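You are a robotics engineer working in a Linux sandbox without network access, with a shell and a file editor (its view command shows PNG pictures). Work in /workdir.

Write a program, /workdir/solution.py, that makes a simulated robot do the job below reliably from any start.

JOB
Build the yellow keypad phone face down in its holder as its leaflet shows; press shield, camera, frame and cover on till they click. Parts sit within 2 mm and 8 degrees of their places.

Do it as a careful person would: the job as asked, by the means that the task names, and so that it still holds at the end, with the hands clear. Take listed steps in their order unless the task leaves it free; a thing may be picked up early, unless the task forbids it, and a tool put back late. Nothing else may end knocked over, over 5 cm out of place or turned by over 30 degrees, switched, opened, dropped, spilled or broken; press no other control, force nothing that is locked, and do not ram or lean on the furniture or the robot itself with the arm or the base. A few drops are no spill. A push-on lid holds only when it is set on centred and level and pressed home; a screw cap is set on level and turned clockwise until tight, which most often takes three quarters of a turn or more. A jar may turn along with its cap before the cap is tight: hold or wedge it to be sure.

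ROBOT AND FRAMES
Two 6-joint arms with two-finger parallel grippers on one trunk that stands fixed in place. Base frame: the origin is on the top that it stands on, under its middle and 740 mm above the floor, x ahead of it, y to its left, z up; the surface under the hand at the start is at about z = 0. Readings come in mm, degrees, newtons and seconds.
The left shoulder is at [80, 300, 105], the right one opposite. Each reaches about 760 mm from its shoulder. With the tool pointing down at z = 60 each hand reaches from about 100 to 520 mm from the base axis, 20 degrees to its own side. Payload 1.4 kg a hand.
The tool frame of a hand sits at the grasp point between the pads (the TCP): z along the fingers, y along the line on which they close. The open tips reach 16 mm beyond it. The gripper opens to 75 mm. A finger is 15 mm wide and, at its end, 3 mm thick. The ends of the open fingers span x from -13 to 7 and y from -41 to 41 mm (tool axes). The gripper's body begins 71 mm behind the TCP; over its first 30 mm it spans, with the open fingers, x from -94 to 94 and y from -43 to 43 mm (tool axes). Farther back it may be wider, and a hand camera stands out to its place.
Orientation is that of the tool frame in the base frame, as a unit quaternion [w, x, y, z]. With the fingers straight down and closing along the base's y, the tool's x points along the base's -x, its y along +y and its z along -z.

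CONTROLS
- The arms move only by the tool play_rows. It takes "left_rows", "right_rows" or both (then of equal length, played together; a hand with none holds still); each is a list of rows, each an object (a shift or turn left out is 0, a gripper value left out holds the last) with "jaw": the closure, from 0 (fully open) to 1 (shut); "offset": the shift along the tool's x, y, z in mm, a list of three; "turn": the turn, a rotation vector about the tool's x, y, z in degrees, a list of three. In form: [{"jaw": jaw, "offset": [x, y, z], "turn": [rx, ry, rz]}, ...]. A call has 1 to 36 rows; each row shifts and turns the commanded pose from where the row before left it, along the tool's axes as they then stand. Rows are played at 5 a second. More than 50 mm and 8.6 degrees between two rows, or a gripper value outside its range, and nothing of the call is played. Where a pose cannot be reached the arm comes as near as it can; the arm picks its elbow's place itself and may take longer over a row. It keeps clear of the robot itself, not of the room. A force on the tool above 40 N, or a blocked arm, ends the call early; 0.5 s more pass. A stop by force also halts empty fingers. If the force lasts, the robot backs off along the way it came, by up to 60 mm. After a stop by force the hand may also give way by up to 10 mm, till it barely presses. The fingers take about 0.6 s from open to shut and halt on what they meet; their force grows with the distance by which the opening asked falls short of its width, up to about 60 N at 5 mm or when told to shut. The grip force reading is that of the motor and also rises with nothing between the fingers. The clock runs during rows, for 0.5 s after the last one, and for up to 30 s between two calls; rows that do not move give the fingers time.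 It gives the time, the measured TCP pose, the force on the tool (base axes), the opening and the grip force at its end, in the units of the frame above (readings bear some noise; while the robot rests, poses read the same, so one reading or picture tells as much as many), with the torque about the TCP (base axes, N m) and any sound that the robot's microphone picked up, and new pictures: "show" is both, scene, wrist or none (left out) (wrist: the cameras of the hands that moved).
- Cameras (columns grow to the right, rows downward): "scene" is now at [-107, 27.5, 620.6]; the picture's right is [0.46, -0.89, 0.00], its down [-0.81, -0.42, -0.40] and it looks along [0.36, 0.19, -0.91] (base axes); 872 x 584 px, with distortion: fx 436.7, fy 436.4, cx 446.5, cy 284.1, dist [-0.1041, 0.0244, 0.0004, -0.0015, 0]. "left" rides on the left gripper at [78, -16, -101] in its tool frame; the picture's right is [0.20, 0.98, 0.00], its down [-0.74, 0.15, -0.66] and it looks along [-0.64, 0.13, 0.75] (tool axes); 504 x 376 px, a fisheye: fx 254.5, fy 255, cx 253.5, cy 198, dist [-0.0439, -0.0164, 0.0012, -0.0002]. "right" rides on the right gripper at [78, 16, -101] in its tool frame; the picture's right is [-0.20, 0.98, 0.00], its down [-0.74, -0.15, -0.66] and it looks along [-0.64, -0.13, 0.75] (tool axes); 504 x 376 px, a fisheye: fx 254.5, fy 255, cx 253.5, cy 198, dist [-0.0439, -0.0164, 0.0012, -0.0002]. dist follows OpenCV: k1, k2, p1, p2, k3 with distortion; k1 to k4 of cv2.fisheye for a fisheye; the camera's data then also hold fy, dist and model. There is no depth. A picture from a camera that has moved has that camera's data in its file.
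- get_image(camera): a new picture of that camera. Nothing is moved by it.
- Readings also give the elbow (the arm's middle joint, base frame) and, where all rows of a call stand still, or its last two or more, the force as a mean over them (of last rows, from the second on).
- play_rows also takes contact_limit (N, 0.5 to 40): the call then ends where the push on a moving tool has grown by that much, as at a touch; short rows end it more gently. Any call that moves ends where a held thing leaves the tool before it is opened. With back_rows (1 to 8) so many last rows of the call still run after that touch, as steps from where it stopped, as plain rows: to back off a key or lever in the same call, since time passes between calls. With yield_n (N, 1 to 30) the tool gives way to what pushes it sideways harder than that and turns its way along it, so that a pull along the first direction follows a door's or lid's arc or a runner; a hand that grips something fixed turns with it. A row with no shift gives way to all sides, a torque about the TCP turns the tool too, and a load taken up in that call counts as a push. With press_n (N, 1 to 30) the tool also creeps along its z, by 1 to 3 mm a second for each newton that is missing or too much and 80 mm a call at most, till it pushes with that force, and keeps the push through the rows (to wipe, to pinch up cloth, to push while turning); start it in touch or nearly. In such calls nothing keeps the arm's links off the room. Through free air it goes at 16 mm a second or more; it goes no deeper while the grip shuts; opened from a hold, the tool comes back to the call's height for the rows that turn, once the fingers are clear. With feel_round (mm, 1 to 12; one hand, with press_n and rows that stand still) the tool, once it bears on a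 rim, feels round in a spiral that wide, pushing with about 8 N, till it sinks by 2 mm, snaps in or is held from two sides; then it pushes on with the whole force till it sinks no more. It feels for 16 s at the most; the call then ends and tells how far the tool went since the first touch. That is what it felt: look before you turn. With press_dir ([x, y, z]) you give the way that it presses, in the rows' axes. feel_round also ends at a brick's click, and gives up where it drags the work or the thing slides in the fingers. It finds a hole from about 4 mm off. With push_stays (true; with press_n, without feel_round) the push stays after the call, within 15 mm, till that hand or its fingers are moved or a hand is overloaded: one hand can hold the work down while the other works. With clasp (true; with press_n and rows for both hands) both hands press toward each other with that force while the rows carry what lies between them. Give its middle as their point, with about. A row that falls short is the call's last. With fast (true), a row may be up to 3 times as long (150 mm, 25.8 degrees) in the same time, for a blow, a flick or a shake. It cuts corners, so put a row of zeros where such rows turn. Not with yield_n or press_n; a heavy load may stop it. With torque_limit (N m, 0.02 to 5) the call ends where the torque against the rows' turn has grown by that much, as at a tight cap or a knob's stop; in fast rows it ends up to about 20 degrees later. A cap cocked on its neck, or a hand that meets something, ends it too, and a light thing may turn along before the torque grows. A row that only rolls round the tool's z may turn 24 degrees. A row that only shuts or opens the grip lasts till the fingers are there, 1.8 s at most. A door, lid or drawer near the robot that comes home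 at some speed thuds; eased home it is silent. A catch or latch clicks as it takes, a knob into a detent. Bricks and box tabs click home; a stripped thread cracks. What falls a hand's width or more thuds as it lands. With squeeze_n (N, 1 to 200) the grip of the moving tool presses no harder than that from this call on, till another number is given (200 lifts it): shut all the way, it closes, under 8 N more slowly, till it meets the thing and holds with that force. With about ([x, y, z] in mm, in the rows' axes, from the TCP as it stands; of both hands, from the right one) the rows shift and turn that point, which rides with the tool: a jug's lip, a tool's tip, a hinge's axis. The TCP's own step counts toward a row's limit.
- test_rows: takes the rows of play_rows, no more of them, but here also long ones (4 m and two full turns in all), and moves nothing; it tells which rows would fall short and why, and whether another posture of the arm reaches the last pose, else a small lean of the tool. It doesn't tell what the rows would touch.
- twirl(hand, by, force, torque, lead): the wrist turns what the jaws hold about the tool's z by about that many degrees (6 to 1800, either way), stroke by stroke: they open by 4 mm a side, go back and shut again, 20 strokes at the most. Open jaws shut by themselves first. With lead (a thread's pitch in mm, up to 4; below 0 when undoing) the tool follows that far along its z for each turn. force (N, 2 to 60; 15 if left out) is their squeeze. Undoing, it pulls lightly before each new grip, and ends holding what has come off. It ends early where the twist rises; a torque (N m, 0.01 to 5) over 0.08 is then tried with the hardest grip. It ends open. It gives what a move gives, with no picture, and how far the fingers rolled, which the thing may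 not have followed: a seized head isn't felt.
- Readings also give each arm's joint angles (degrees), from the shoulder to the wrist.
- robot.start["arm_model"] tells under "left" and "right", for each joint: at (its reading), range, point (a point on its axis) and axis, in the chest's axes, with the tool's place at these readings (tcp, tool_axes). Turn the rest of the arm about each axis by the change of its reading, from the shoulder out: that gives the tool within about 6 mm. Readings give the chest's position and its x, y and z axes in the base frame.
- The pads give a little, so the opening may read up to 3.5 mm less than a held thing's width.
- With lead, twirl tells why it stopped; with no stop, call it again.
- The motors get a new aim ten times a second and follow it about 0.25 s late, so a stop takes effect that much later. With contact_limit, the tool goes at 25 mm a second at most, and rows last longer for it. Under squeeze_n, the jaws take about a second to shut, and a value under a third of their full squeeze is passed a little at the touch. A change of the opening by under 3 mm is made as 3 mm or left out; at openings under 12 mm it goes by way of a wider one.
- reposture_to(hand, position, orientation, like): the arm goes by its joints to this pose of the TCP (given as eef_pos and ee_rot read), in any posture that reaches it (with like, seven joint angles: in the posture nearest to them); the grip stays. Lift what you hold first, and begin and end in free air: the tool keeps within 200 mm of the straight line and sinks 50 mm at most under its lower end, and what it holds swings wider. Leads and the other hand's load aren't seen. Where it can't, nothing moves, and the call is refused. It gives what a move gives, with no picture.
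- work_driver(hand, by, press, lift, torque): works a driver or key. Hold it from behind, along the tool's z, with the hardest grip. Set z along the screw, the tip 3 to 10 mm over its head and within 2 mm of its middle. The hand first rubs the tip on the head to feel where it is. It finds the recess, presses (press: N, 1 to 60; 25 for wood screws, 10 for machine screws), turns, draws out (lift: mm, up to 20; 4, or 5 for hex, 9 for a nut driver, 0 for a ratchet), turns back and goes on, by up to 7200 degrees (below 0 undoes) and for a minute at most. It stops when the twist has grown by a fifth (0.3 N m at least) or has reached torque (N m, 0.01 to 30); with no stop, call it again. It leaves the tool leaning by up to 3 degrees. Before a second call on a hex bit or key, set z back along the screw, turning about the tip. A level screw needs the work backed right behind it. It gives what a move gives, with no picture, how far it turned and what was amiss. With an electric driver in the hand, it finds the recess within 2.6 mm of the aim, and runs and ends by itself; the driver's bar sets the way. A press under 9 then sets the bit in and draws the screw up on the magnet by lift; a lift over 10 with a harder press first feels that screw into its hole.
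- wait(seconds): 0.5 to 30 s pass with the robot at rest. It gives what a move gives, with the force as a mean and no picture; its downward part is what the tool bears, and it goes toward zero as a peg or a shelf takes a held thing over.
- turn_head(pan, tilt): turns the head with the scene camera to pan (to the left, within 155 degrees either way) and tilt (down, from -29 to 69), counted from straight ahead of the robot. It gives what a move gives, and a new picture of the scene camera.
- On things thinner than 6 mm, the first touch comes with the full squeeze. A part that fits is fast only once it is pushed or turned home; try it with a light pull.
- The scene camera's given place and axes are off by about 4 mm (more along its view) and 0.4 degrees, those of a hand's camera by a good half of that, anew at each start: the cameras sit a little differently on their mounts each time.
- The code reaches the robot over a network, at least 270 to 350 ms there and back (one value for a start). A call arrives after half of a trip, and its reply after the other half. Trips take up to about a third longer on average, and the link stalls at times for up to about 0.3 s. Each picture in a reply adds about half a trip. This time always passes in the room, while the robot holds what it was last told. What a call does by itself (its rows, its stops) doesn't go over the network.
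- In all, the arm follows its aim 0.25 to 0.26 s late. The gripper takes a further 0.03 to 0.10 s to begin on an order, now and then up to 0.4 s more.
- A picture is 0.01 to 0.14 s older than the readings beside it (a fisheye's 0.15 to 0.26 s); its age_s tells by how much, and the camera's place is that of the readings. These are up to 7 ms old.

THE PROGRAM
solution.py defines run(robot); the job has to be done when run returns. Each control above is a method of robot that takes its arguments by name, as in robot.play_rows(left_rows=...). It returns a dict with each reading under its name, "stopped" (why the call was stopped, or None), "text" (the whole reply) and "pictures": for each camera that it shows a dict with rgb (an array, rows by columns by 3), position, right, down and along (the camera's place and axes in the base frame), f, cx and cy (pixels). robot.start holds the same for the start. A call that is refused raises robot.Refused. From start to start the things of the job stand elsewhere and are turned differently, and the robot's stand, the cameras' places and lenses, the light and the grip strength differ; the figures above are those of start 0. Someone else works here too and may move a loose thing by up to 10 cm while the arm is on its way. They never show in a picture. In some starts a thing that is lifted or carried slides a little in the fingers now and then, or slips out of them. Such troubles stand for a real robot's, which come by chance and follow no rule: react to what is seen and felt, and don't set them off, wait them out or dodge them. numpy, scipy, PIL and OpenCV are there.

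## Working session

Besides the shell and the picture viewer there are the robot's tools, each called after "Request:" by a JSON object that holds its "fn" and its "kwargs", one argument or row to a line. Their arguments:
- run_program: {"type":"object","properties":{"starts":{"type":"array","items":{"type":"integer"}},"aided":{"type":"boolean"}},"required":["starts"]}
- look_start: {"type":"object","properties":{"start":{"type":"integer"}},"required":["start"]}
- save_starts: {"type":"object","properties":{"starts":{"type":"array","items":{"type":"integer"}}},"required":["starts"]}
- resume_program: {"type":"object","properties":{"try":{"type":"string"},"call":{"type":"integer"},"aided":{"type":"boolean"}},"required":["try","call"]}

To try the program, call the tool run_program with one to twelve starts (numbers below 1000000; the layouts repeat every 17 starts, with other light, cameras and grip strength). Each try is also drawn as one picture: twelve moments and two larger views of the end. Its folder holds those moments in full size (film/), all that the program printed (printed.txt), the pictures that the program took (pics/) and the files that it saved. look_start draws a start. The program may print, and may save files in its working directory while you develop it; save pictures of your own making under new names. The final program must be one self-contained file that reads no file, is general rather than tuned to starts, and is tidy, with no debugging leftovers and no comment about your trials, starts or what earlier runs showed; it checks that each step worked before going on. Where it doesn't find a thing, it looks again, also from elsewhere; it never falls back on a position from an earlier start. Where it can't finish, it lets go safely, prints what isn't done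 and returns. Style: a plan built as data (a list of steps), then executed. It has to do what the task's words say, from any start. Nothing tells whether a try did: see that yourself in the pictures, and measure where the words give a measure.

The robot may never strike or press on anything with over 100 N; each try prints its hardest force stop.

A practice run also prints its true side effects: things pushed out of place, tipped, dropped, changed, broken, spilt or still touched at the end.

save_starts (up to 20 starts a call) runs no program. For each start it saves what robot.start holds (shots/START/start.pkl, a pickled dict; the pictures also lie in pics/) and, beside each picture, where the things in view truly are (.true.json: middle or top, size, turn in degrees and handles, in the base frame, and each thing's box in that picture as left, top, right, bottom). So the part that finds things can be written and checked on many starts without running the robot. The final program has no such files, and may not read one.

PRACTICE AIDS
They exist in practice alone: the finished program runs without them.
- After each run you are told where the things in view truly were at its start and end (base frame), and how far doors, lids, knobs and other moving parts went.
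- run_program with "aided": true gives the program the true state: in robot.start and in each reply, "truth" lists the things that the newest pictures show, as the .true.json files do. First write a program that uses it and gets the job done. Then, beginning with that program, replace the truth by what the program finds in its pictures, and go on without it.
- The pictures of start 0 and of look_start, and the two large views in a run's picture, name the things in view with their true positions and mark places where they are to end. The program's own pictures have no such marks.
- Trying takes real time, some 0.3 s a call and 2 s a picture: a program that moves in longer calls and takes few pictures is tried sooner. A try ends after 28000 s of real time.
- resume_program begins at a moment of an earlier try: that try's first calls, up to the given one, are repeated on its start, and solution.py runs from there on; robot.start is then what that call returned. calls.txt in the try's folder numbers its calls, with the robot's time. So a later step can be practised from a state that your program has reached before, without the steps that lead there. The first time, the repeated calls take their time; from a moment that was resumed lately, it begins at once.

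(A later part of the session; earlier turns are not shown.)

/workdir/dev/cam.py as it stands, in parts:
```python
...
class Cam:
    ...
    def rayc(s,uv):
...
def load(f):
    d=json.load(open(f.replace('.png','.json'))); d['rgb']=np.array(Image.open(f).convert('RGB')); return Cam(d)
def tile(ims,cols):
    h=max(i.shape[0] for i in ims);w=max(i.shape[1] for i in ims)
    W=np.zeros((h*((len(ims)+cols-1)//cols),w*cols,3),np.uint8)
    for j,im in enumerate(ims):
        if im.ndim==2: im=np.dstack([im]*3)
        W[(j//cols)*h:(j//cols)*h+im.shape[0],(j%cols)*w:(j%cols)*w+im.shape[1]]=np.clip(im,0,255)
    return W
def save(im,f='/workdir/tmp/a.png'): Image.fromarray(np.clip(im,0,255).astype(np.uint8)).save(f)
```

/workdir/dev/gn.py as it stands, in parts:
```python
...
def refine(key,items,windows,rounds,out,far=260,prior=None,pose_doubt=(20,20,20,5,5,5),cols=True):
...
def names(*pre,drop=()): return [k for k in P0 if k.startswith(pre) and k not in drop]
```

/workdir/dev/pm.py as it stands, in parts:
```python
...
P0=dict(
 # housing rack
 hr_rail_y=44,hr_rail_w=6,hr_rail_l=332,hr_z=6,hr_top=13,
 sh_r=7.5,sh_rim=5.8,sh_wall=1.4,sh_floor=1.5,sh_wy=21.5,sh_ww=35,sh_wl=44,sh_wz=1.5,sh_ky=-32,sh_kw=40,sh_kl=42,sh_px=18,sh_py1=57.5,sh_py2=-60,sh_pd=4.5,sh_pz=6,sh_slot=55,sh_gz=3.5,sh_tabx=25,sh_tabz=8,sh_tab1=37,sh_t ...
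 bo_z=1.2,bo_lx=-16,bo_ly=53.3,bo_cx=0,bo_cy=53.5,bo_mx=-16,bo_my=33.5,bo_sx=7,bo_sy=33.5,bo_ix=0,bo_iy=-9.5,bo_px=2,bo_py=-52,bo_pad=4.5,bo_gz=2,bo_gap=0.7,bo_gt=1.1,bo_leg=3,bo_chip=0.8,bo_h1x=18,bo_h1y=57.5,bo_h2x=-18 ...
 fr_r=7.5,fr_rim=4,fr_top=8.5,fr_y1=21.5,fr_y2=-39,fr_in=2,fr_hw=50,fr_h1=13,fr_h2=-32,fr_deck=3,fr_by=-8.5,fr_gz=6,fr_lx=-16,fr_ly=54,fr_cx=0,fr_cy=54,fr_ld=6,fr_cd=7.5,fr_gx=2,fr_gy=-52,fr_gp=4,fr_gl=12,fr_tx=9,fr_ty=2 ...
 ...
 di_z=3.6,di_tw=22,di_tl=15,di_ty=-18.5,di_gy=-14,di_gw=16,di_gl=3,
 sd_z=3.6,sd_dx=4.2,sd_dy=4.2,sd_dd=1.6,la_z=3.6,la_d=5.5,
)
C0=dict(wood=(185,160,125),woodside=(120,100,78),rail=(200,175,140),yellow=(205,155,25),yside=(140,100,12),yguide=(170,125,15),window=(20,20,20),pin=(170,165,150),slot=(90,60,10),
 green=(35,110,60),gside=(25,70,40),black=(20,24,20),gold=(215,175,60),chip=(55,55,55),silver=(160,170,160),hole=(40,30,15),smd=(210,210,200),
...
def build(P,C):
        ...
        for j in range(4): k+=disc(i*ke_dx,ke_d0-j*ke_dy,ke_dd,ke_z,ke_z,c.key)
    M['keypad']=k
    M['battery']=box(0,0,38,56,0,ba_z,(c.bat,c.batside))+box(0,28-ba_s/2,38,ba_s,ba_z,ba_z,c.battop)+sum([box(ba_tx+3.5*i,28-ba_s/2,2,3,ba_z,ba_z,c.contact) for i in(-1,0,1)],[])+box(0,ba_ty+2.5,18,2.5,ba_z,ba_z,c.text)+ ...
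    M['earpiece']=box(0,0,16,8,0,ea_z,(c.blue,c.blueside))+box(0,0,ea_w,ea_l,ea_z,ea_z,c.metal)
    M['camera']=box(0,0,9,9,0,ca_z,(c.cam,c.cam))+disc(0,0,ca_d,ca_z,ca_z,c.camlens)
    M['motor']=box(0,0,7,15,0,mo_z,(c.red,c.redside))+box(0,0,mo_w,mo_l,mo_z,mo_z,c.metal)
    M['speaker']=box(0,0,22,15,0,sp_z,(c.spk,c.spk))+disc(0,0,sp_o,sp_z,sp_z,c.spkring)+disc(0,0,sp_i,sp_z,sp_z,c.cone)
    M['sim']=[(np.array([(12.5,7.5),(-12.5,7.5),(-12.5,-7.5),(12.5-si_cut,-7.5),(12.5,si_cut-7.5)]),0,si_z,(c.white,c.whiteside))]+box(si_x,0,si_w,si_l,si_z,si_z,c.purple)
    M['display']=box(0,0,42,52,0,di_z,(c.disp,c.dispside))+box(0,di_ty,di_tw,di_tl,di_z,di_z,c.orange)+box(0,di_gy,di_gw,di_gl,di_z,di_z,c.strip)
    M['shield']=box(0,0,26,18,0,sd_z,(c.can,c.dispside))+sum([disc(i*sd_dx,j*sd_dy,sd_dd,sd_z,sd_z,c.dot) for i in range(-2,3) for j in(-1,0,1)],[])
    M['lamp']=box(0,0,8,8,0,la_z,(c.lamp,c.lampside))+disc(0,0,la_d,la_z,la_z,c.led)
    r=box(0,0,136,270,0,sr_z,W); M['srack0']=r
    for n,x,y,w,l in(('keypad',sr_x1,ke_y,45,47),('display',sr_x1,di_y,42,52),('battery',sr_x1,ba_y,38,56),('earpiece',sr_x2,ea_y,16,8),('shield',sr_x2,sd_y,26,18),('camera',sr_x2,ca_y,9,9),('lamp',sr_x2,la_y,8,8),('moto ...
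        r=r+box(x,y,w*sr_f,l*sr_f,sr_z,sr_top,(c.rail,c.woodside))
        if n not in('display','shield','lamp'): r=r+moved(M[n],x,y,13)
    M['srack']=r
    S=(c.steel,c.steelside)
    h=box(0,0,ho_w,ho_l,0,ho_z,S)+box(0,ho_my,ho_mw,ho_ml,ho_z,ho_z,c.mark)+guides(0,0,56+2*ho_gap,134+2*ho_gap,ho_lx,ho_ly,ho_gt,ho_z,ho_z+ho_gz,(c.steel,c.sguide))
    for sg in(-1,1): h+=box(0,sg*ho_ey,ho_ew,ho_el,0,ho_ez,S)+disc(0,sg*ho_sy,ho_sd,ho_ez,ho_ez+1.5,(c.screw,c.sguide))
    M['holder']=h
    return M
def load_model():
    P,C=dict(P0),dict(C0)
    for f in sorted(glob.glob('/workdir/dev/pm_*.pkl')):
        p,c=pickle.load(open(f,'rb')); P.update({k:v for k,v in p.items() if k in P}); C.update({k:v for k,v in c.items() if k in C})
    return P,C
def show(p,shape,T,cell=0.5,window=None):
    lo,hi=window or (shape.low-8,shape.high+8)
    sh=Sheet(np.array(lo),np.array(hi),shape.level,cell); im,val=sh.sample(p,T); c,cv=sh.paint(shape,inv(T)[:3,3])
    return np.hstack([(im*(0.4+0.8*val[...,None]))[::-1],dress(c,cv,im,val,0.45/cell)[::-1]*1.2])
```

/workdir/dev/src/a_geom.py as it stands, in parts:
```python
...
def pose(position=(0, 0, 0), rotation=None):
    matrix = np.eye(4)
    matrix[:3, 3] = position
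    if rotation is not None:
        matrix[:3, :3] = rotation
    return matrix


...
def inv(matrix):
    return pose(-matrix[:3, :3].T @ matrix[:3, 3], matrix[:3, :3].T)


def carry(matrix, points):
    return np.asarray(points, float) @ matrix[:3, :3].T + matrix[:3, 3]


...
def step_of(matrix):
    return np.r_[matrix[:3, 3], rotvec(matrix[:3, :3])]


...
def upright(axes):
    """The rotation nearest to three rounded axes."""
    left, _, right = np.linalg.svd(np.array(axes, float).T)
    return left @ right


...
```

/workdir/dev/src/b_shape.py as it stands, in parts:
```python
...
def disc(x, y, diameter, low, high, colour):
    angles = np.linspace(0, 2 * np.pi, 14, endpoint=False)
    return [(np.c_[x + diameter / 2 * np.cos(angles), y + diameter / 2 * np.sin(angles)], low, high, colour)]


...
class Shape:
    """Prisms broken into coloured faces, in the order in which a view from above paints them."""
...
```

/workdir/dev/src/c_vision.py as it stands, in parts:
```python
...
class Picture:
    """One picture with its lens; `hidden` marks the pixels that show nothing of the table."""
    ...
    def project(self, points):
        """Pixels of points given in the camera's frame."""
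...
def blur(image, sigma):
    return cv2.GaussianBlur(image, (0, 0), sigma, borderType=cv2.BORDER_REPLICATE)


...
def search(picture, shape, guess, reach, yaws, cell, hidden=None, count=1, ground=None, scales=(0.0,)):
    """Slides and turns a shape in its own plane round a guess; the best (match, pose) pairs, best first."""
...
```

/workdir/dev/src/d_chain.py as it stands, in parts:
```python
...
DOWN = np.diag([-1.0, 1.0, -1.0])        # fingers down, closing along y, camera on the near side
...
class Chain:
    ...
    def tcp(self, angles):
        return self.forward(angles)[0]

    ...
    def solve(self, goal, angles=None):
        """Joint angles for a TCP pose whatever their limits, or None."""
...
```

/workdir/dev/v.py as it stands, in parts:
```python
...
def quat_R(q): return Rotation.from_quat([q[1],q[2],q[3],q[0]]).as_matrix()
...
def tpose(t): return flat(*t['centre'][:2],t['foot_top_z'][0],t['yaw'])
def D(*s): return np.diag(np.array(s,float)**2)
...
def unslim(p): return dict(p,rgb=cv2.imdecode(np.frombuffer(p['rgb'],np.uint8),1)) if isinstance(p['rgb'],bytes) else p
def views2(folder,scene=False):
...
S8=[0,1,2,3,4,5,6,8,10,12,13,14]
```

View /workdir/tmp/a.png

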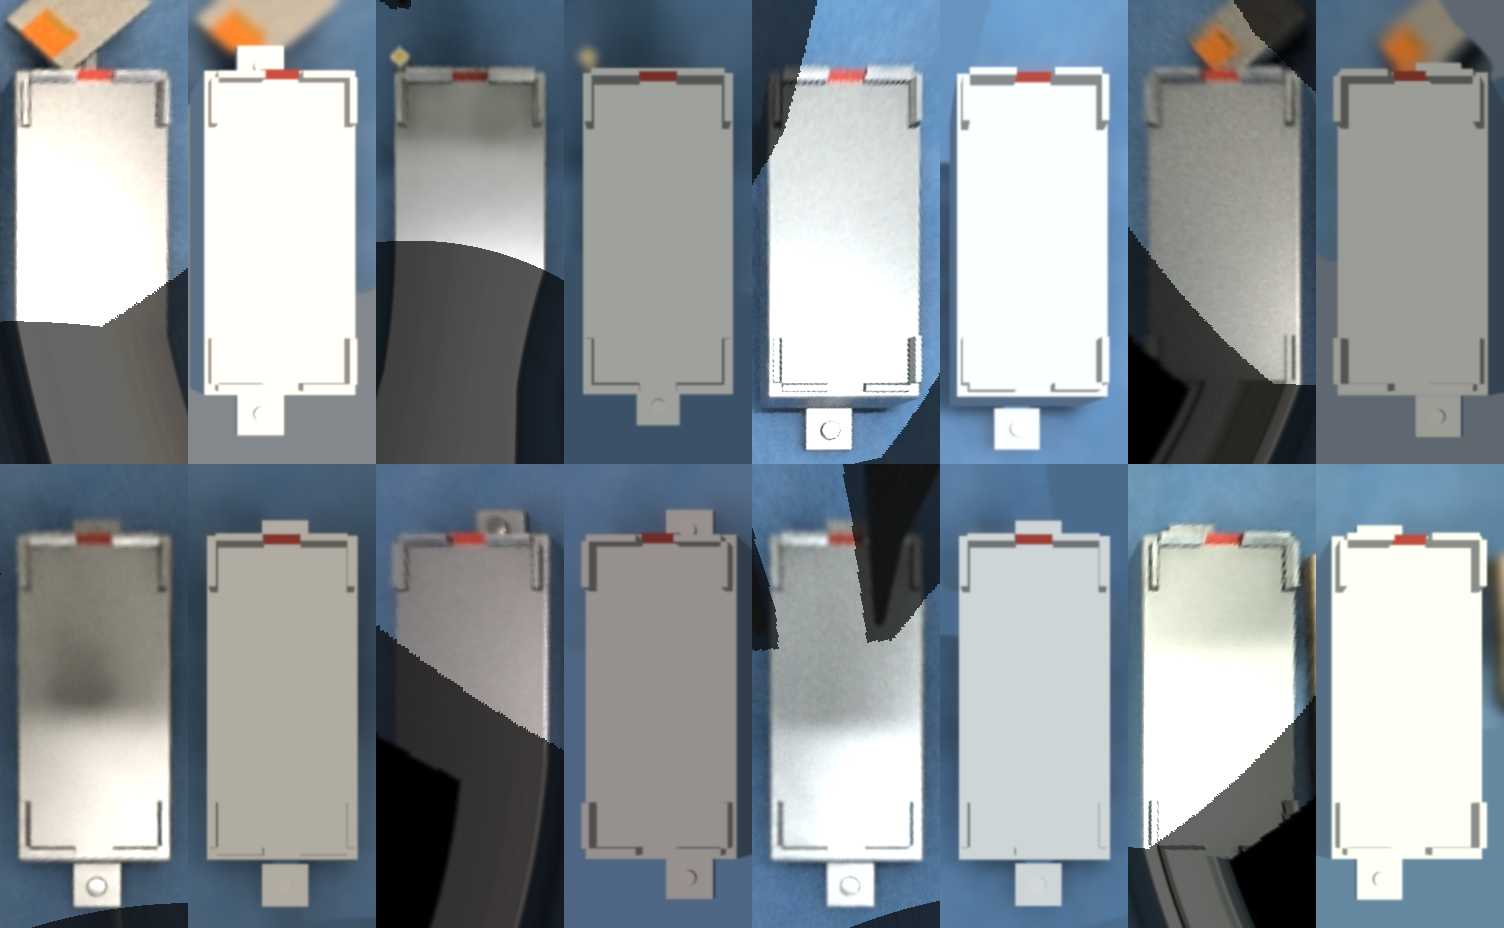

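```bash
cd /workdir/dev; cat > g4.py <<'EOF'
from gn import *
import gn
P,C=load_model(); M=build(P,C); out=[]
items={k:[] for k in('display','shield','lamp')}
for k in S8:
    V,_,T=views2(f'008_start{k}')
    for key,n,cell in(('display','display module',0.6),('shield','shield can',0.5),('lamp','torch lamp',0.4)):
        if n not in T or abs(T[n].get('tilt',0))>2: continue
        S=Shape(M[key],3.6)
        for p in V:
            if p.tag!=n: continue
            g=inv(p.read)@tpose(T[n])
            if inv(g)[2,3]>150: continue
            r=search(p,S,g,20,[-3,0,3],cell*1.5)
            g2,H,m,v=fit(p,S,g,D(20,20,8,2,2,5),cell,12,start=r[0][1])
            if m>0.5 and v>0.8: items[key].append((p,g2))
print({k:len(v) for k,v in items.items()})
ims=[]
for key,pre,w,l,cell in(('display','di_',30,35,0.4),('shield','sd_',20,16,0.3),('lamp','la_',10,10,0.3)):
    it=refine(key,items[key],[((-w,-l),(w,l),3.6,names(pre,drop=('di_y','sd_y','la_y')),cell)],7,'4'+key,pose_doubt=(20,20,8,2,2,5))
    P,C=load_model(); S=Shape(build(P,C)[key],3.6)
    ims+=[cv2.resize(show(p,S,T,0.25),(400,220)) for p,T in it[::2][:4]]
save(tile(ims,4))
EOF
export OMP_NUM_THREADS=1 OPENBLAS_NUM_THREADS=1; time timeout 560 python g4.py | grep -v "^[0-5] match"
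```

```text
{'display': 8, 'shield': 17, 'lamp': 14}
6 match 0.644 max step 0.60 di_z
di_z=0.91 di_tw=22.54 di_tl=17.20 di_ty=-17.84 di_gy=-11.99 di_gw=15.88 di_gl=2.74
disp=(162,158,150) dispside=(250,250,250) orange=(179,96,33) strip=(119,89,28)
6 match 0.883 max step 0.02 sd_z
sd_z=0.57 sd_dx=4.08 sd_dy=4.08 sd_dd=1.13
dispside=(250,250,250) can=(164,164,159) dot=(11,8,8)
6 match 0.851 max step 0.23 la_z
la_z=3.77 la_d=5.14
lamp=(178,176,155) lampside=(101,102,95) led=(196,171,64)
real	0m13.967s
user	0m17.772s
sys	0m1.003s
```

View /workdir/tmp/a.png

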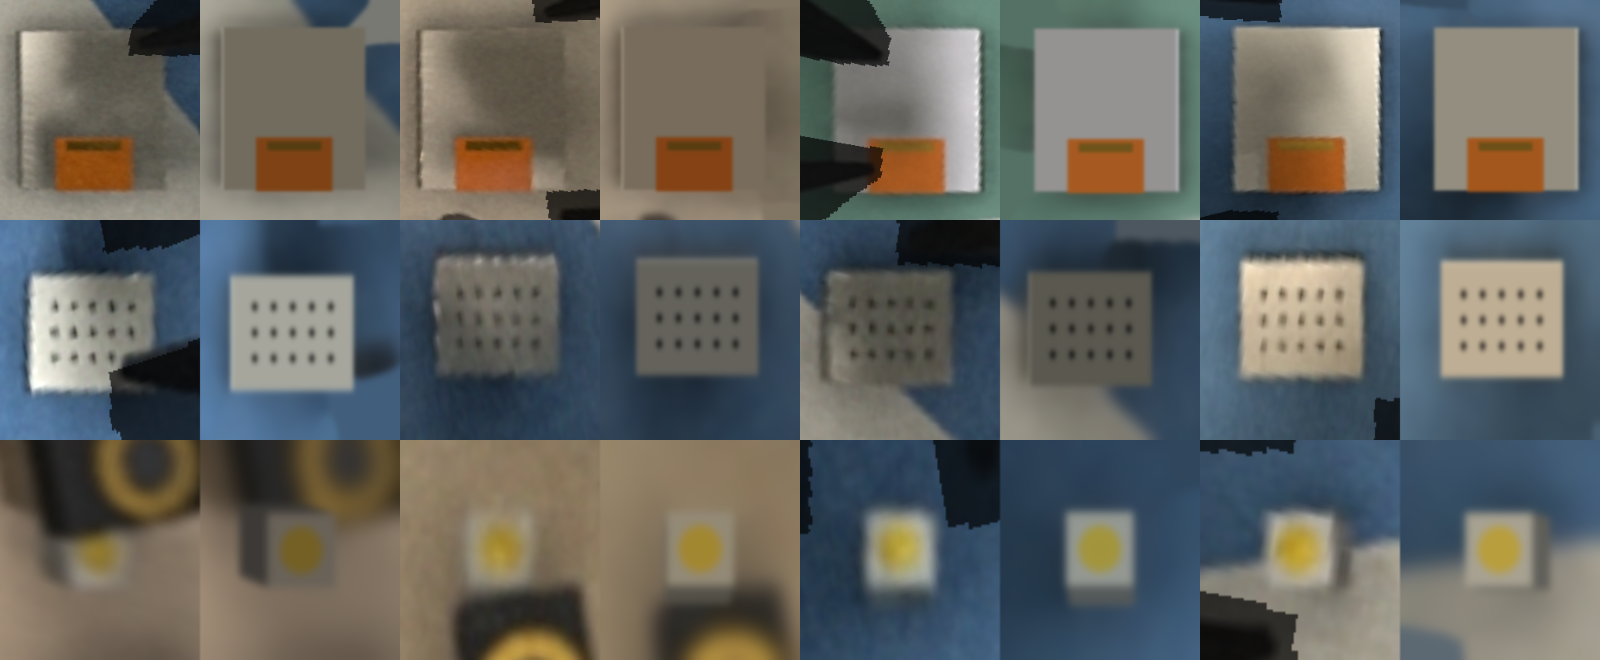

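```bash
cd /workdir/dev; python - <<'EOF'
import re
s=open('pm.py').read()
s=s.replace("M['display']=box(0,0,42,52,0,di_z,","M['display']=box(0,0,42,52,di_z-0.7,di_z,").replace("M['shield']=box(0,0,26,18,0,sd_z,","M['shield']=box(0,0,26,18,sd_z-0.7,sd_z,")
s=s.replace("disc(0,0,la_d,la_z,la_z,c.led)","disc(0,0,la_d,la_z,4,(c.led,c.led))").replace("la_z=3.6","la_z=3.2")
s=s.replace("    M['holder']=h\n","""    M['holder']=h
    HS=[0,6,14,26,40,56]; fg=[]
    for sg in(-1,1):
        for h0 in np.arange(0,56,1.0):
            n,f_,tn,tf=(np.interp(h0+0.5,HS,[P['fi_%s%d'%(a,i)] for i in range(6)]) for a in 'nfab')
            o=np.array([(n,0),(f_,0),(f_,tf),(n,tn)])+(0,P['width']/2+fi_y); o=o if sg>0 else (o*(1,-1))[::-1]
            fg.append((o,h0,h0+1,(c.finger,c.finger)))
    M['fingers']=fg
""")
s=s.replace("C0=dict(","P0.update(width=75,fi_y=0)\nfor a,vals in(('n',(-4,-4.5,-5.5,-8,-13,-20)),('f',(4,6,9,14,22,32)),('a',(2,2.8,4,6.5,11,17)),('b',(2,2.8,4,6.5,11,17))):\n    for i,v in enumerate(vals): P0['fi_%s%d'%(a,i)]=v\nC0=dict(finger=(42,42,43),")
open('pm.py','w').write(s)
EOF
rm pm_4*.pkl; sed -i "s/names(pre,drop=('di_y','sd_y','la_y'))/names(pre,drop=('di_y','sd_y','la_y','di_z','sd_z'))/" g4.py
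cat > g5.py <<'EOF'
from gn import *
import gn
TIPS=pose((0,0,16),DOWN)
def mount(side):
    s=1 if side=='left' else -1
    return pose([78,-16*s,-101.],upright([[0.2*s,0.98,0],[-0.74,0.15*s,-0.66],[-0.64,0.13*s,0.75]]))
items=[]; P,C=load_model(); S=Shape(build(P,C)['fingers'],0); Ms={'left':[],'right':[]}
for k in range(17):
    st=pickle.load(open(f'/workdir/shots/{k}/start.pkl','rb'))
    for side in('left','right'):
        p=Picture(st[side]); tcp=pose(st[side+'_eef_pos'],quat_R(st[side+'_ee_rot'])); Ms[side].append(step_of(inv(mount(side))@inv(tcp)@p.read))
        g=inv(p.read)@tcp@TIPS; p.hidden[290:]=1
        g2=fit(p,S,g,D(3,3,3,.2,.2,.2),1.2,9,window=((-15,-70,0),(50,70,0)))[0]
        g2,H,m,v=fit(p,S,g,D(3,3,3,.2,.2,.2),0.6,9,start=g2,window=((-15,-70,0),(50,70,0)))
        if m>0.4: items.append((p,g2)); p.g=g
for s in Ms: print(s,np.mean(Ms[s],0),np.std(Ms[s],0))
print(len(items))
# the prior of every view is the nominal mount
T0=[p.g for p,_ in items]
src=open('gn.py').read()
it=refine('fingers',items,[((-20,-90),(75,90),0,names('fi_',drop=('fi_y',)),0.5)],10,'5fingers',pose_doubt=(3,3,3,.2,.2,.2))
d=np.array([step_of(inv(p.g)@T) for p,T in it]); print(d.mean(0),d.std(0))
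for sd in(0,1): print(np.mean([x for x,(p,T) in zip(d,it) if (inv(p.g)[1,3]>0)==sd],0))
P,C=load_model(); S=Shape(build(P,C)['fingers'],0)
save(tile([show(p,S,T,0.35,((-20,-90),(75,90))) for p,T in it[::4][:6]],3))
EOF
export OMP_NUM_THREADS=1 OPENBLAS_NUM_THREADS=1; python g4.py | grep -v "^[0-5] match"; time timeout 500 python g5.py
```

```text
{'display': 9, 'shield': 17, 'lamp': 14}
6 match 0.743 max step 0.49 di_tl
di_tw=21.90 di_tl=16.44 di_ty=-18.15 di_gy=-12.71 di_gw=15.41 di_gl=2.51
disp=(159,157,152) dispside=(110,108,108) orange=(200,109,36) strip=(118,88,26)
6 match 0.881 max step 0.02 sd_dd
sd_dx=4.07 sd_dy=4.08 sd_dd=1.21
dispside=(216,216,218) can=(162,162,158) dot=(19,16,8)
6 match 0.851 max step 0.12 la_z
la_z=3.50 la_d=5.01
lamp=(179,175,150) lampside=(102,103,91) led=(195,170,62)Traceback (most recent call last):
  File "/workdir/dev/g5.py", line 11, in <module>
    p=Picture(st[side]); tcp=pose(st[side+'_eef_pos'],quat_R(st[side+'_ee_rot'])); Ms[side].append(step_of(inv(mount(side))@inv(tcp)@p.read))
              ~~^^^^^^
KeyError: 'left'

real	0m0.328s
user	0m0.301s
sys	0m0.024s
```

View /workdir/tmp/a.png

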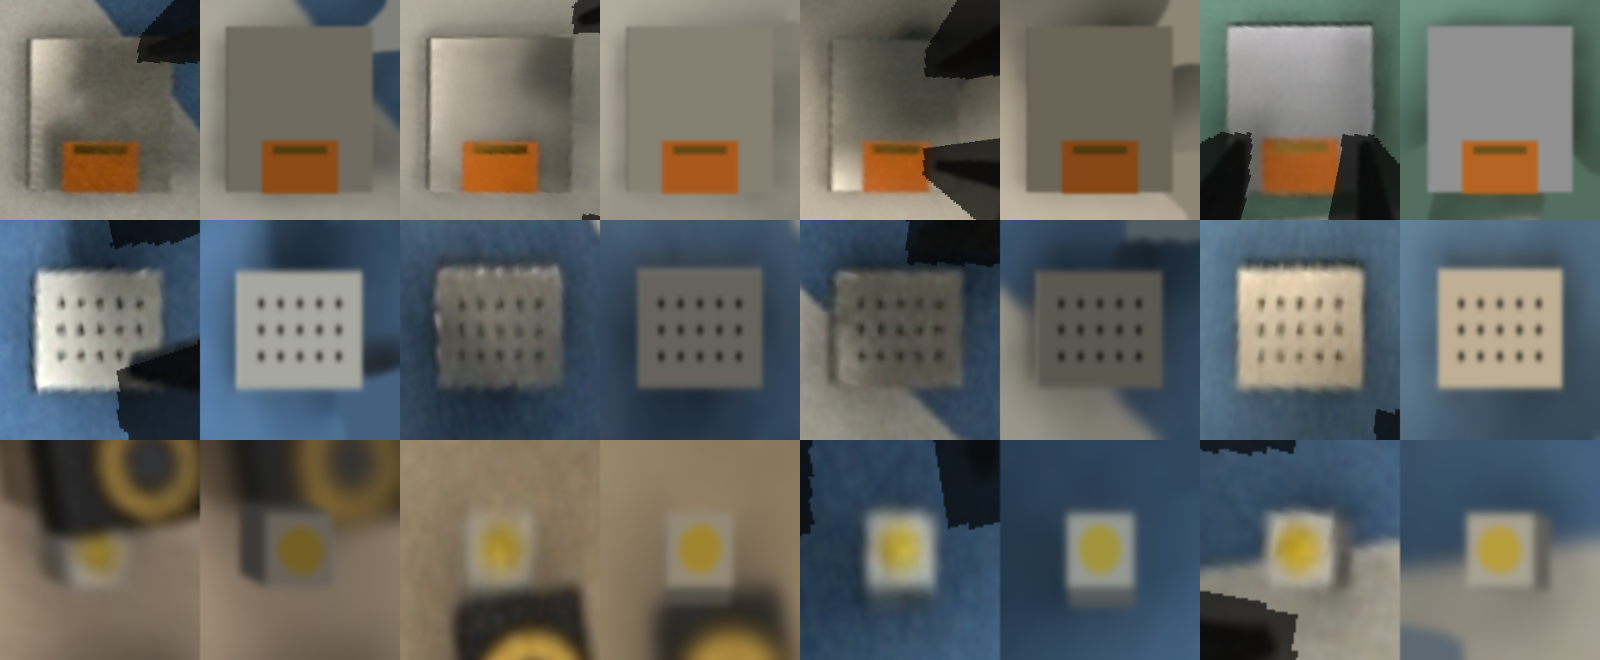

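```bash
cd /workdir/dev; python - <<'EOF'
import pickle
st=pickle.load(open('/workdir/shots/0/start.pkl','rb')); print(list(st)); print({k:type(v) for k,v in st['pictures'].items()} if 'pictures' in st else '')
p,c=pickle.load(open('pm_4display.pkl','rb')); p.update(di_tw=22.2,di_tl=17.2,di_ty=-17.5,di_gy=-12,di_gw=16,di_gl=2.8); pickle.dump((p,c),open('pm_4display.pkl','wb'))
EOF
sed -i "s/Picture(st\[side\])/Picture(st['pictures'][side])/" g5.py; export OMP_NUM_THREADS=1 OPENBLAS_NUM_THREADS=1; time timeout 500 python g5.py
```

```text
['stopped', 'text', 'time', 'left_eef_pos', 'left_ee_rot', 'left_contact_force', 'left_wrist_torque', 'left_width', 'left_grasp_force', 'left_joint angles', 'left_elbow', 'right_eef_pos', 'right_ee_rot', 'right_contact_force', 'right_wrist_torque', 'right_width', 'right_grasp_force', 'right_joint angles', 'right_elbow', 'chest position', 'chest axes', 'head pan, tilt', 'pictures', 'arm_model']
{'scene': <class 'dict'>, 'right': <class 'dict'>, 'left': <class 'dict'>}
left [-0.15 -1.03  0.9   0.04  0.1  -0.17] [0.2  0.19 0.17 0.07 0.07 0.07]
right [ 0.07 -0.5   0.08  0.05 -0.12  0.15] [0.46 0.39 0.3  0.08 0.08 0.07]
14
0 match 0.425 max step 0.60 fi_f0
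1 match 0.456 max step 0.60 fi_f0
2 match 0.476 max step 0.60 fi_f0
3 match 0.498 max step 0.60 fi_f0
4 match 0.516 max step 0.60 fi_f0
5 match 0.529 max step 0.60 fi_f0
6 match 0.550 max step 0.60 fi_f0
7 match 0.580 max step 0.60 fi_f0
8 match 0.601 max step 0.60 fi_f0
9 match 0.612 max step 0.51 fi_f0
fi_n0=-1.69 fi_n1=-3.75 fi_n2=-4.96 fi_n3=-10.90 fi_n4=-10.30 fi_n5=-19.54 fi_f0=-1.91 fi_f1=2.98 fi_f2=10.20 fi_f3=18.79 fi_f4=27.45 fi_f5=32.11 fi_a0=1.85 fi_a1=1.67 fi_a2=2.92 fi_a3=5.14 fi_a4=10.59 fi_a5=16.74 fi_b0=1.88 fi_b1=2.81 fi_b2=4.00 fi_b3=6.50 fi_b4=11.30 fi_b5=17.09
finger=(42,42,43)
[ 1.37 -0.25 -3.53 -0.02  0.45  0.34] [1.48 2.03 1.65 0.54 0.41 1.28]
[ 1.27  0.33 -3.83 -0.23  0.36 -0.09]
[ 1.56 -1.3  -2.99  0.37  0.6   1.12]
real	1m26.409s
user	2m9.063s
sys	0m1.273s
```

View /workdir/tmp/a.png

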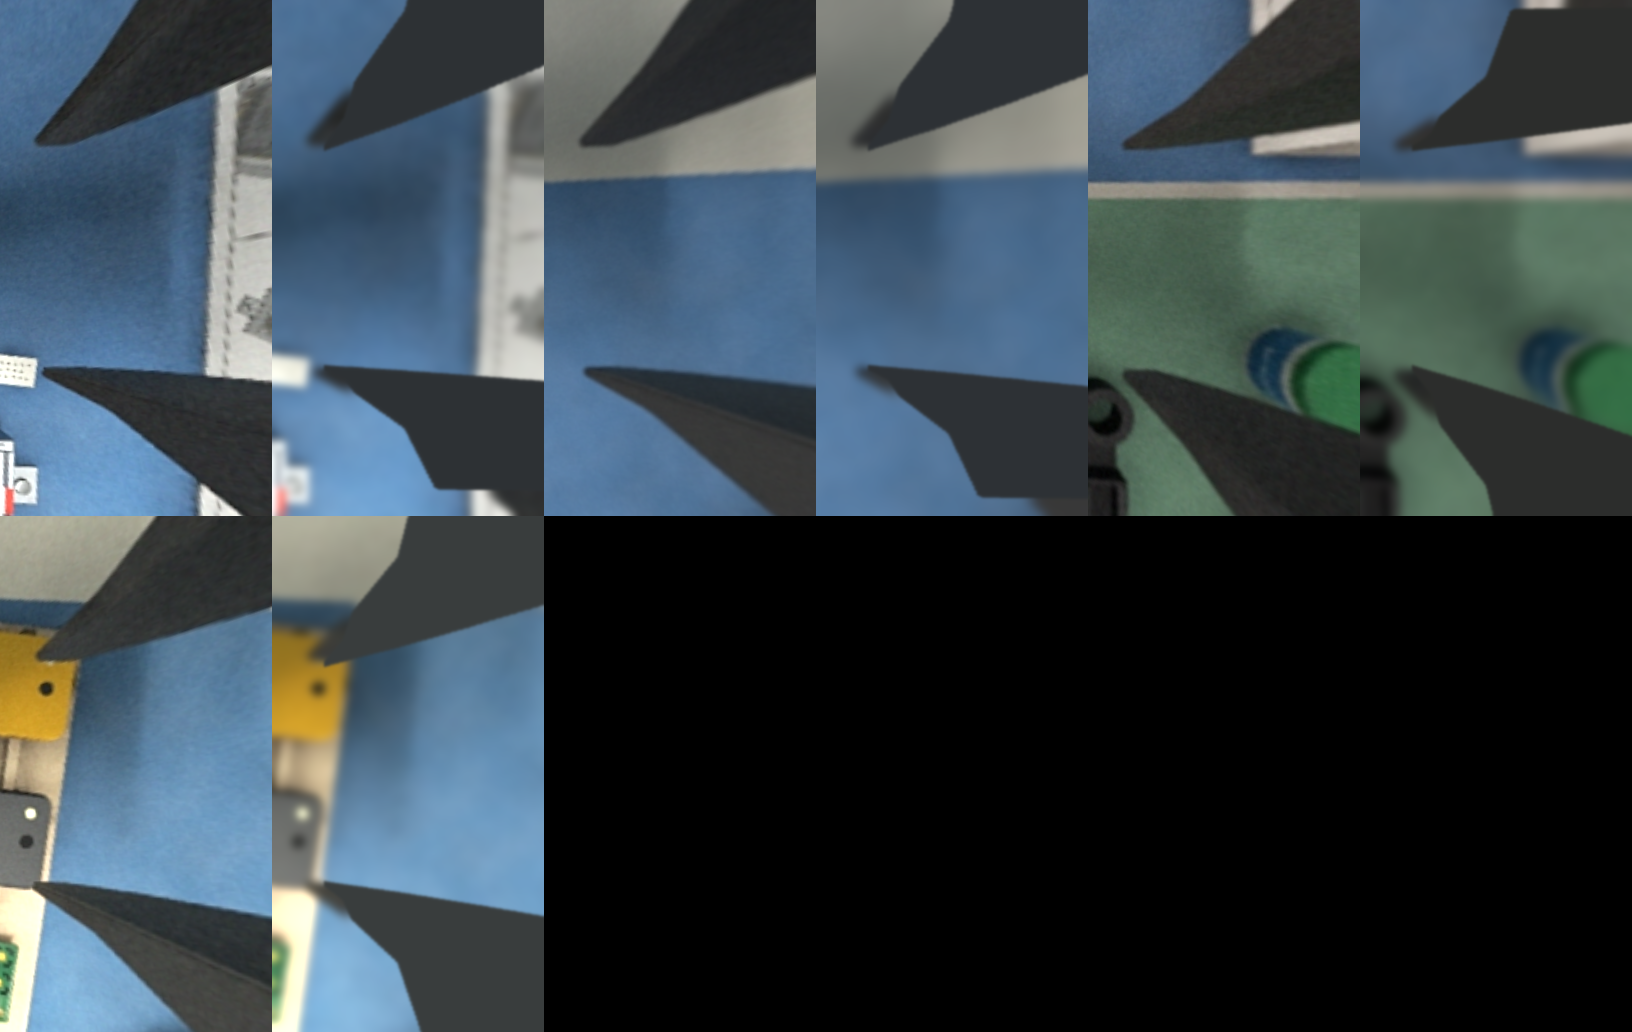

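```bash
cd /workdir/dev; rm pm_5*; cat > g6.py <<'EOF'
from v import *
from cam import Cam
from scipy.optimize import least_squares
from scipy.sparse import lil_matrix
TIPS=pose((0,0,16),DOWN)
HS=np.array([0,3,8,16,28,42,56.])
def edges(d,tcp,w):
    p=Picture(d); c=Cam(d); F=inv(p.read)@tcp@TIPS
    g=cv2.resize(p.rgb.max(-1)*0.5+p.rgb.mean(-1)*0.5,None,fx=3,fy=3,interpolation=cv2.INTER_CUBIC); g=blur(g,1.5)
    out=[]
    for sg in(-1,1):
        uv=p.project(carry(F,np.array([[2,sg*(w/2+4),30],[0,sg*(w/2+1),0]],float)))*3+1
        (u,v),(ut,vt)=uv.astype(int); dark=np.median(g[v-6:v+6,u-6:u+6])
        m=(g<dark*1.25+14).astype(np.uint8); m[265*3:]=0; m[:vt-45]=0
        lab=cv2.connectedComponents(m)[1]; m=(lab==lab[v,u]).astype(np.uint8)
        if not lab[v,u] or m[vt-45].any(): continue
        pts=max(cv2.findContours(m,cv2.RETR_EXTERNAL,cv2.CHAIN_APPROX_NONE)[0],key=len)[:,0].astype(float)
        ms=blur(m.astype(np.float32),4); gy,gx=np.gradient(ms); pts=pts[(pts[:,1]<250*3)]
        pts=pts[(np.arange(len(pts))%18==0)|((np.hypot(*(pts-pts[pts[:,1].argmin()]).T)<40)&(np.arange(len(pts))%5==0))]
        n=-np.c_[gx[pts[:,1].astype(int),pts[:,0].astype(int)],gy[pts[:,1].astype(int),pts[:,0].astype(int)]]; n/=np.linalg.norm(n,axis=1,keepdims=True)+1e-9
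        s=np.arange(-7,12.); Q=(pts[:,None]+n[:,None]*s[None,:,None]).astype(np.float32); prof=cv2.remap(g,Q[...,0],Q[...,1],cv2.INTER_LINEAR)
        dp=np.maximum(np.diff(prof,axis=1),0)**2; ok=(prof[:,-1]-prof[:,0]>30); off=(dp*(s[1:]-.5)).sum(1)/(dp.sum(1)+1e-6)
        e=(pts+n*off[:,None])[ok]
        if len(e)>15:
            r=c.rayc((e-1)/3); out.append((r[:,:2]/r[:,2:],F,sg,w))
    return out
data=[]; cams=[]
for k in S8:
    LOG,start,T=pickle.load(open(f'/workdir/runs/008_start{k}/log.pkl','rb'))
    for side in('left','right'):
        L=[(start,start['pictures'][side])]+[(e['o'],e['o']['pictures'][side]) for e in LOG if side in e['o']['pictures'] and e['o'][side+'_width']>22]
        L=[L[0]]+sorted(L[1:],key=lambda x:x[0][side+'_width'])[:4]
        for o,d in L:
            data+=[(len(cams),)+x for x in edges(unslim(d),pose(o[side+'_eef_pos'],quat_R(o[side+'_ee_rot'])),o[side+'_width'])]
        cams.append((k,side))
print(len(data),sum(len(d[1]) for d in data)); n=len(HS)
def dist(x,d):
    ci,e,F,sg,w=d; N,Fa,A,B=x[:4*n].reshape(4,n); off=x[4*n+3*ci:4*n+3*ci+3]
    P=np.stack([np.c_[N,0*N,HS],np.c_[Fa,0*N,HS],np.c_[Fa,B,HS],np.c_[N,A,HS]],1); P[...,1]=sg*(P[...,1]+w/2)
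    X=carry(F,P+off); U=X[...,:2]/X[...,2:]; best=np.full(len(e),9.)
    for i in range(n-1):
        q=U[i:i+2].reshape(-1,2); h=q[cv2.convexHull(q.astype(np.float32),returnPoints=False)[:,0]]; t=np.roll(h,-1,0)-h; nn=np.c_[t[:,1],-t[:,0]]; nn/=np.linalg.norm(nn,axis=1,keepdims=True)+1e-12
        best=np.minimum(best,(e@nn.T-(h*nn).sum(1)).max(1))
    return best*255
x0=np.r_[[-6,-6,-6,-6,-8,-11,-16],[3,4,6,10,16,25,33],[2,2.3,3,4.5,8,12,17],[2,2.3,3,4.5,8,12,17],np.zeros(3*len(cams))]
def res(x):
    S=x[:4*n].reshape(4,n); sl=np.diff(S,axis=1)/np.diff(HS)
    return np.concatenate([dist(x,d) for d in data]+[x[4*n:]/2*0.5,(np.diff(sl,axis=1)*8).ravel(),(S[2]-S[3])*0.3,x[4*n:].reshape(-1,3).sum(0)*3])
r=res(x0); Sp=lil_matrix((len(r),len(x0))); i=0
for d in data: Sp[i:i+len(d[1]),:4*n]=1; Sp[i:i+len(d[1]),4*n+3*d[0]:4*n+3*d[0]+3]=1; i+=len(d[1])
for j in range(3*len(cams)): Sp[i+j,4*n+j]=1
Sp[i+3*len(cams):,:4*n]=1
def jac(x):
    r0=res(x); J=np.zeros((len(r0),len(x)))
    for j in range(4*n): y=x.copy(); y[j]+=.02; J[:,j]=(res(y)-r0)/.02
    for a in range(3):
        y=x.copy(); y[4*n+a::3]+=.02; dr=(res(y)-r0)/.02; k=0
        for d in data: J[k:k+len(d[1]),4*n+3*d[0]+a]=dr[k:k+len(d[1])]; k+=len(d[1])
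        for c in range(len(cams)): J[k+3*c+a,4*n+3*c+a]=.25; J[len(r0)-3+a,4*n+3*c+a]=3
    return r0,J
x=x0
for it,sc in enumerate((4,3,2,1,1,.5,.5,.4,.4,.4,.4,.4)):
    r,J=jac(x); w=np.ones(len(r)); w[:i]=1/(1+(r[:i]/sc)**2); x=x-np.linalg.solve((J.T*w)@J+np.eye(len(x))*0.5,(J.T*w)@r); print(it,np.median(np.abs(r[:i])).round(3),end='; ')
print(); print(HS); print(x[:4*n].reshape(4,n)); O=x[4*n:].reshape(-1,3); print(O.std(0),O[::2].mean(0),O[1::2].mean(0)); print(O[:8])
pickle.dump((x,cams),open('fingers.pkl','wb'))
EOF
export OMP_NUM_THREADS=2; time timeout 560 python g6.py
```

```text
165 8198
0 3.322; 1 1.628; 2 0.853; 3 0.719; 4 0.557; 5 0.494; 6 0.456; 7 0.437; 8 0.423; 9 0.416; 10 0.407; 11 0.4; 
[ 0.  3.  8. 16. 28. 42. 56.]
[[-6.4  -6.45 -6.38 -6.32 -6.54 -6.79 -5.98]
 [ 3.93  6.99 11.9  18.73 26.31 29.54 26.96]
 [ 2.47  3.23  4.14  5.52  7.74 13.34 20.05]
 [-0.1  -0.12 -0.03  2.62 10.15 23.3  40.08]]
[1.58 1.8  2.3 ] [ 0.14  0.49 -0.3 ] [-0.14 -0.46  0.3 ]
[[-1.55  3.78  2.64]
 [-0.18 -0.55  1.34]
 [-1.05  1.18 -0.54]
 [ 0.82  0.47 -0.71]
 [ 0.32 -0.41  3.93]
 [-0.61 -0.79 -0.91]
 [ 0.56  0.39 -0.85]
 [-1.26 -0.61  1.98]]
real	0m21.470s
user	0m21.512s
sys	0m1.400s
```

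```bash
cd /workdir/dev; python - <<'EOF'
s=open('g6.py').read()
s=s.replace("4*n","5*n").replace("reshape(4,n)","reshape(5,n)").replace("N,Fa,A,B=","N,Fa,A,I,I2=").replace("np.c_[N,0*N,HS],np.c_[Fa,0*N,HS],np.c_[Fa,B,HS]","np.c_[N,I,HS],np.c_[Fa,I2,HS],np.c_[Fa,A,HS]")
s=s.replace("[3,4,6,10,16,25,33],[2,2.3,3,4.5,8,12,17],[2,2.3,3,4.5,8,12,17]","[4,6,10,14,20,26,30],[2.4,3,4,5.5,8,13,20],np.zeros(7),np.zeros(7)").replace("(S[2]-S[3])*0.3","(S[4]-S[3])*1.0,S[3:,:2].ravel()*30")
s=s.replace("r=res(x0); Sp=","i=sum(len(d[1]) for d in data)\n#").replace("for d in data: Sp","#").replace("for j in range(3*len(cams)): Sp","#").replace("Sp[i+3*len(cams):","#")
s+='''
import itertools
k=0; R=[]
for d in data:
    r=dist(x,d); top=np.argsort(d[1][:,1])[:8]; R.append((d[0],d[3],d[4],np.median(r),np.median(np.abs(r)),np.median(r[top])))
print(np.array(R[:24]))
'''
open('g6.py','w').write(s)
EOF
export OMP_NUM_THREADS=2; time timeout 560 python g6.py
```

```text
165 8198
0 2.934; 1 1.179; 2 0.694; 3 0.526; 4 0.444; 5 0.423; 6 0.414; 7 0.41; 8 0.405; 9 0.404; 10 0.399; 11 0.39; 
[ 0.  3.  8. 16. 28. 42. 56.]
[[-6.39 -6.31 -6.21 -6.22 -6.47 -6.45 -5.67]
 [ 4.6   7.47 12.22 19.62 30.13 41.51 52.11]
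 [ 2.57  3.35  4.28  5.62  7.83 13.68 20.99]
 [-0.   -0.    0.12  0.34  0.86  1.88  2.84]
 [-0.01  0.    0.01  0.21  0.87  1.56  2.65]]
[1.51 1.74 2.24] [ 0.15  0.53 -0.31] [-0.15 -0.45  0.31]
[[-1.48  3.85  2.57]
 [-0.14 -0.62  1.23]
 [-1.01  1.22 -0.6 ]
 [ 0.92  0.39 -0.82]
 [ 0.36 -0.38  3.89]
 [-0.44 -0.88 -1.23]
 [ 0.48  0.47 -0.83]
 [-1.11 -0.71  1.73]]
[[  0.    -1.    75.    -0.16   0.37  -0.33]
 [  0.     1.    75.    -0.01   0.14   0.09]
 [  0.    -1.    24.9    0.07   0.4   -0.34]
 [  0.    -1.    26.     0.16   0.21  -0.11]
 [  0.     1.    26.     0.16   0.23   0.05]
 [  0.    -1.    28.    49.19  49.19 142.9 ]
 [  0.    -1.    29.1    0.09   0.29   0.02]
 [  0.     1.    29.1    0.17   0.27   0.17]
 [  1.    -1.    75.     0.06   0.1    0.1 ]
 [  1.     1.    75.     0.23   0.39   0.17]
 [  1.    -1.    23.5    0.17   0.6    0.27]
 [  1.     1.    23.5    0.56   1.18   0.33]
 [  1.    -1.    75.    -0.43   0.45  -0.43]
 [  1.    -1.    75.    -0.06   0.15  -0.  ]
 [  1.     1.    75.    -0.31   0.68  -0.66]
 [  1.    -1.    75.     0.11   0.2    0.21]
 [  1.     1.    75.     0.05   0.2   -0.12]
 [  2.    -1.    74.9   -0.05   0.37   0.05]
 [  2.    -1.    53.4   -0.04   0.59  -0.08]
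 [  2.     1.    53.4    0.24   0.24   0.22]
 [  3.    -1.    74.9    0.08   0.17   0.05]
 [  3.     1.    74.9   -0.05   0.21  -0.09]
 [  3.    -1.    25.    -0.14   0.41  -0.18]
 [  3.     1.    25.     0.1    0.35   0.08]]
real	0m23.216s
user	0m23.762s
sys	0m1.273s
```

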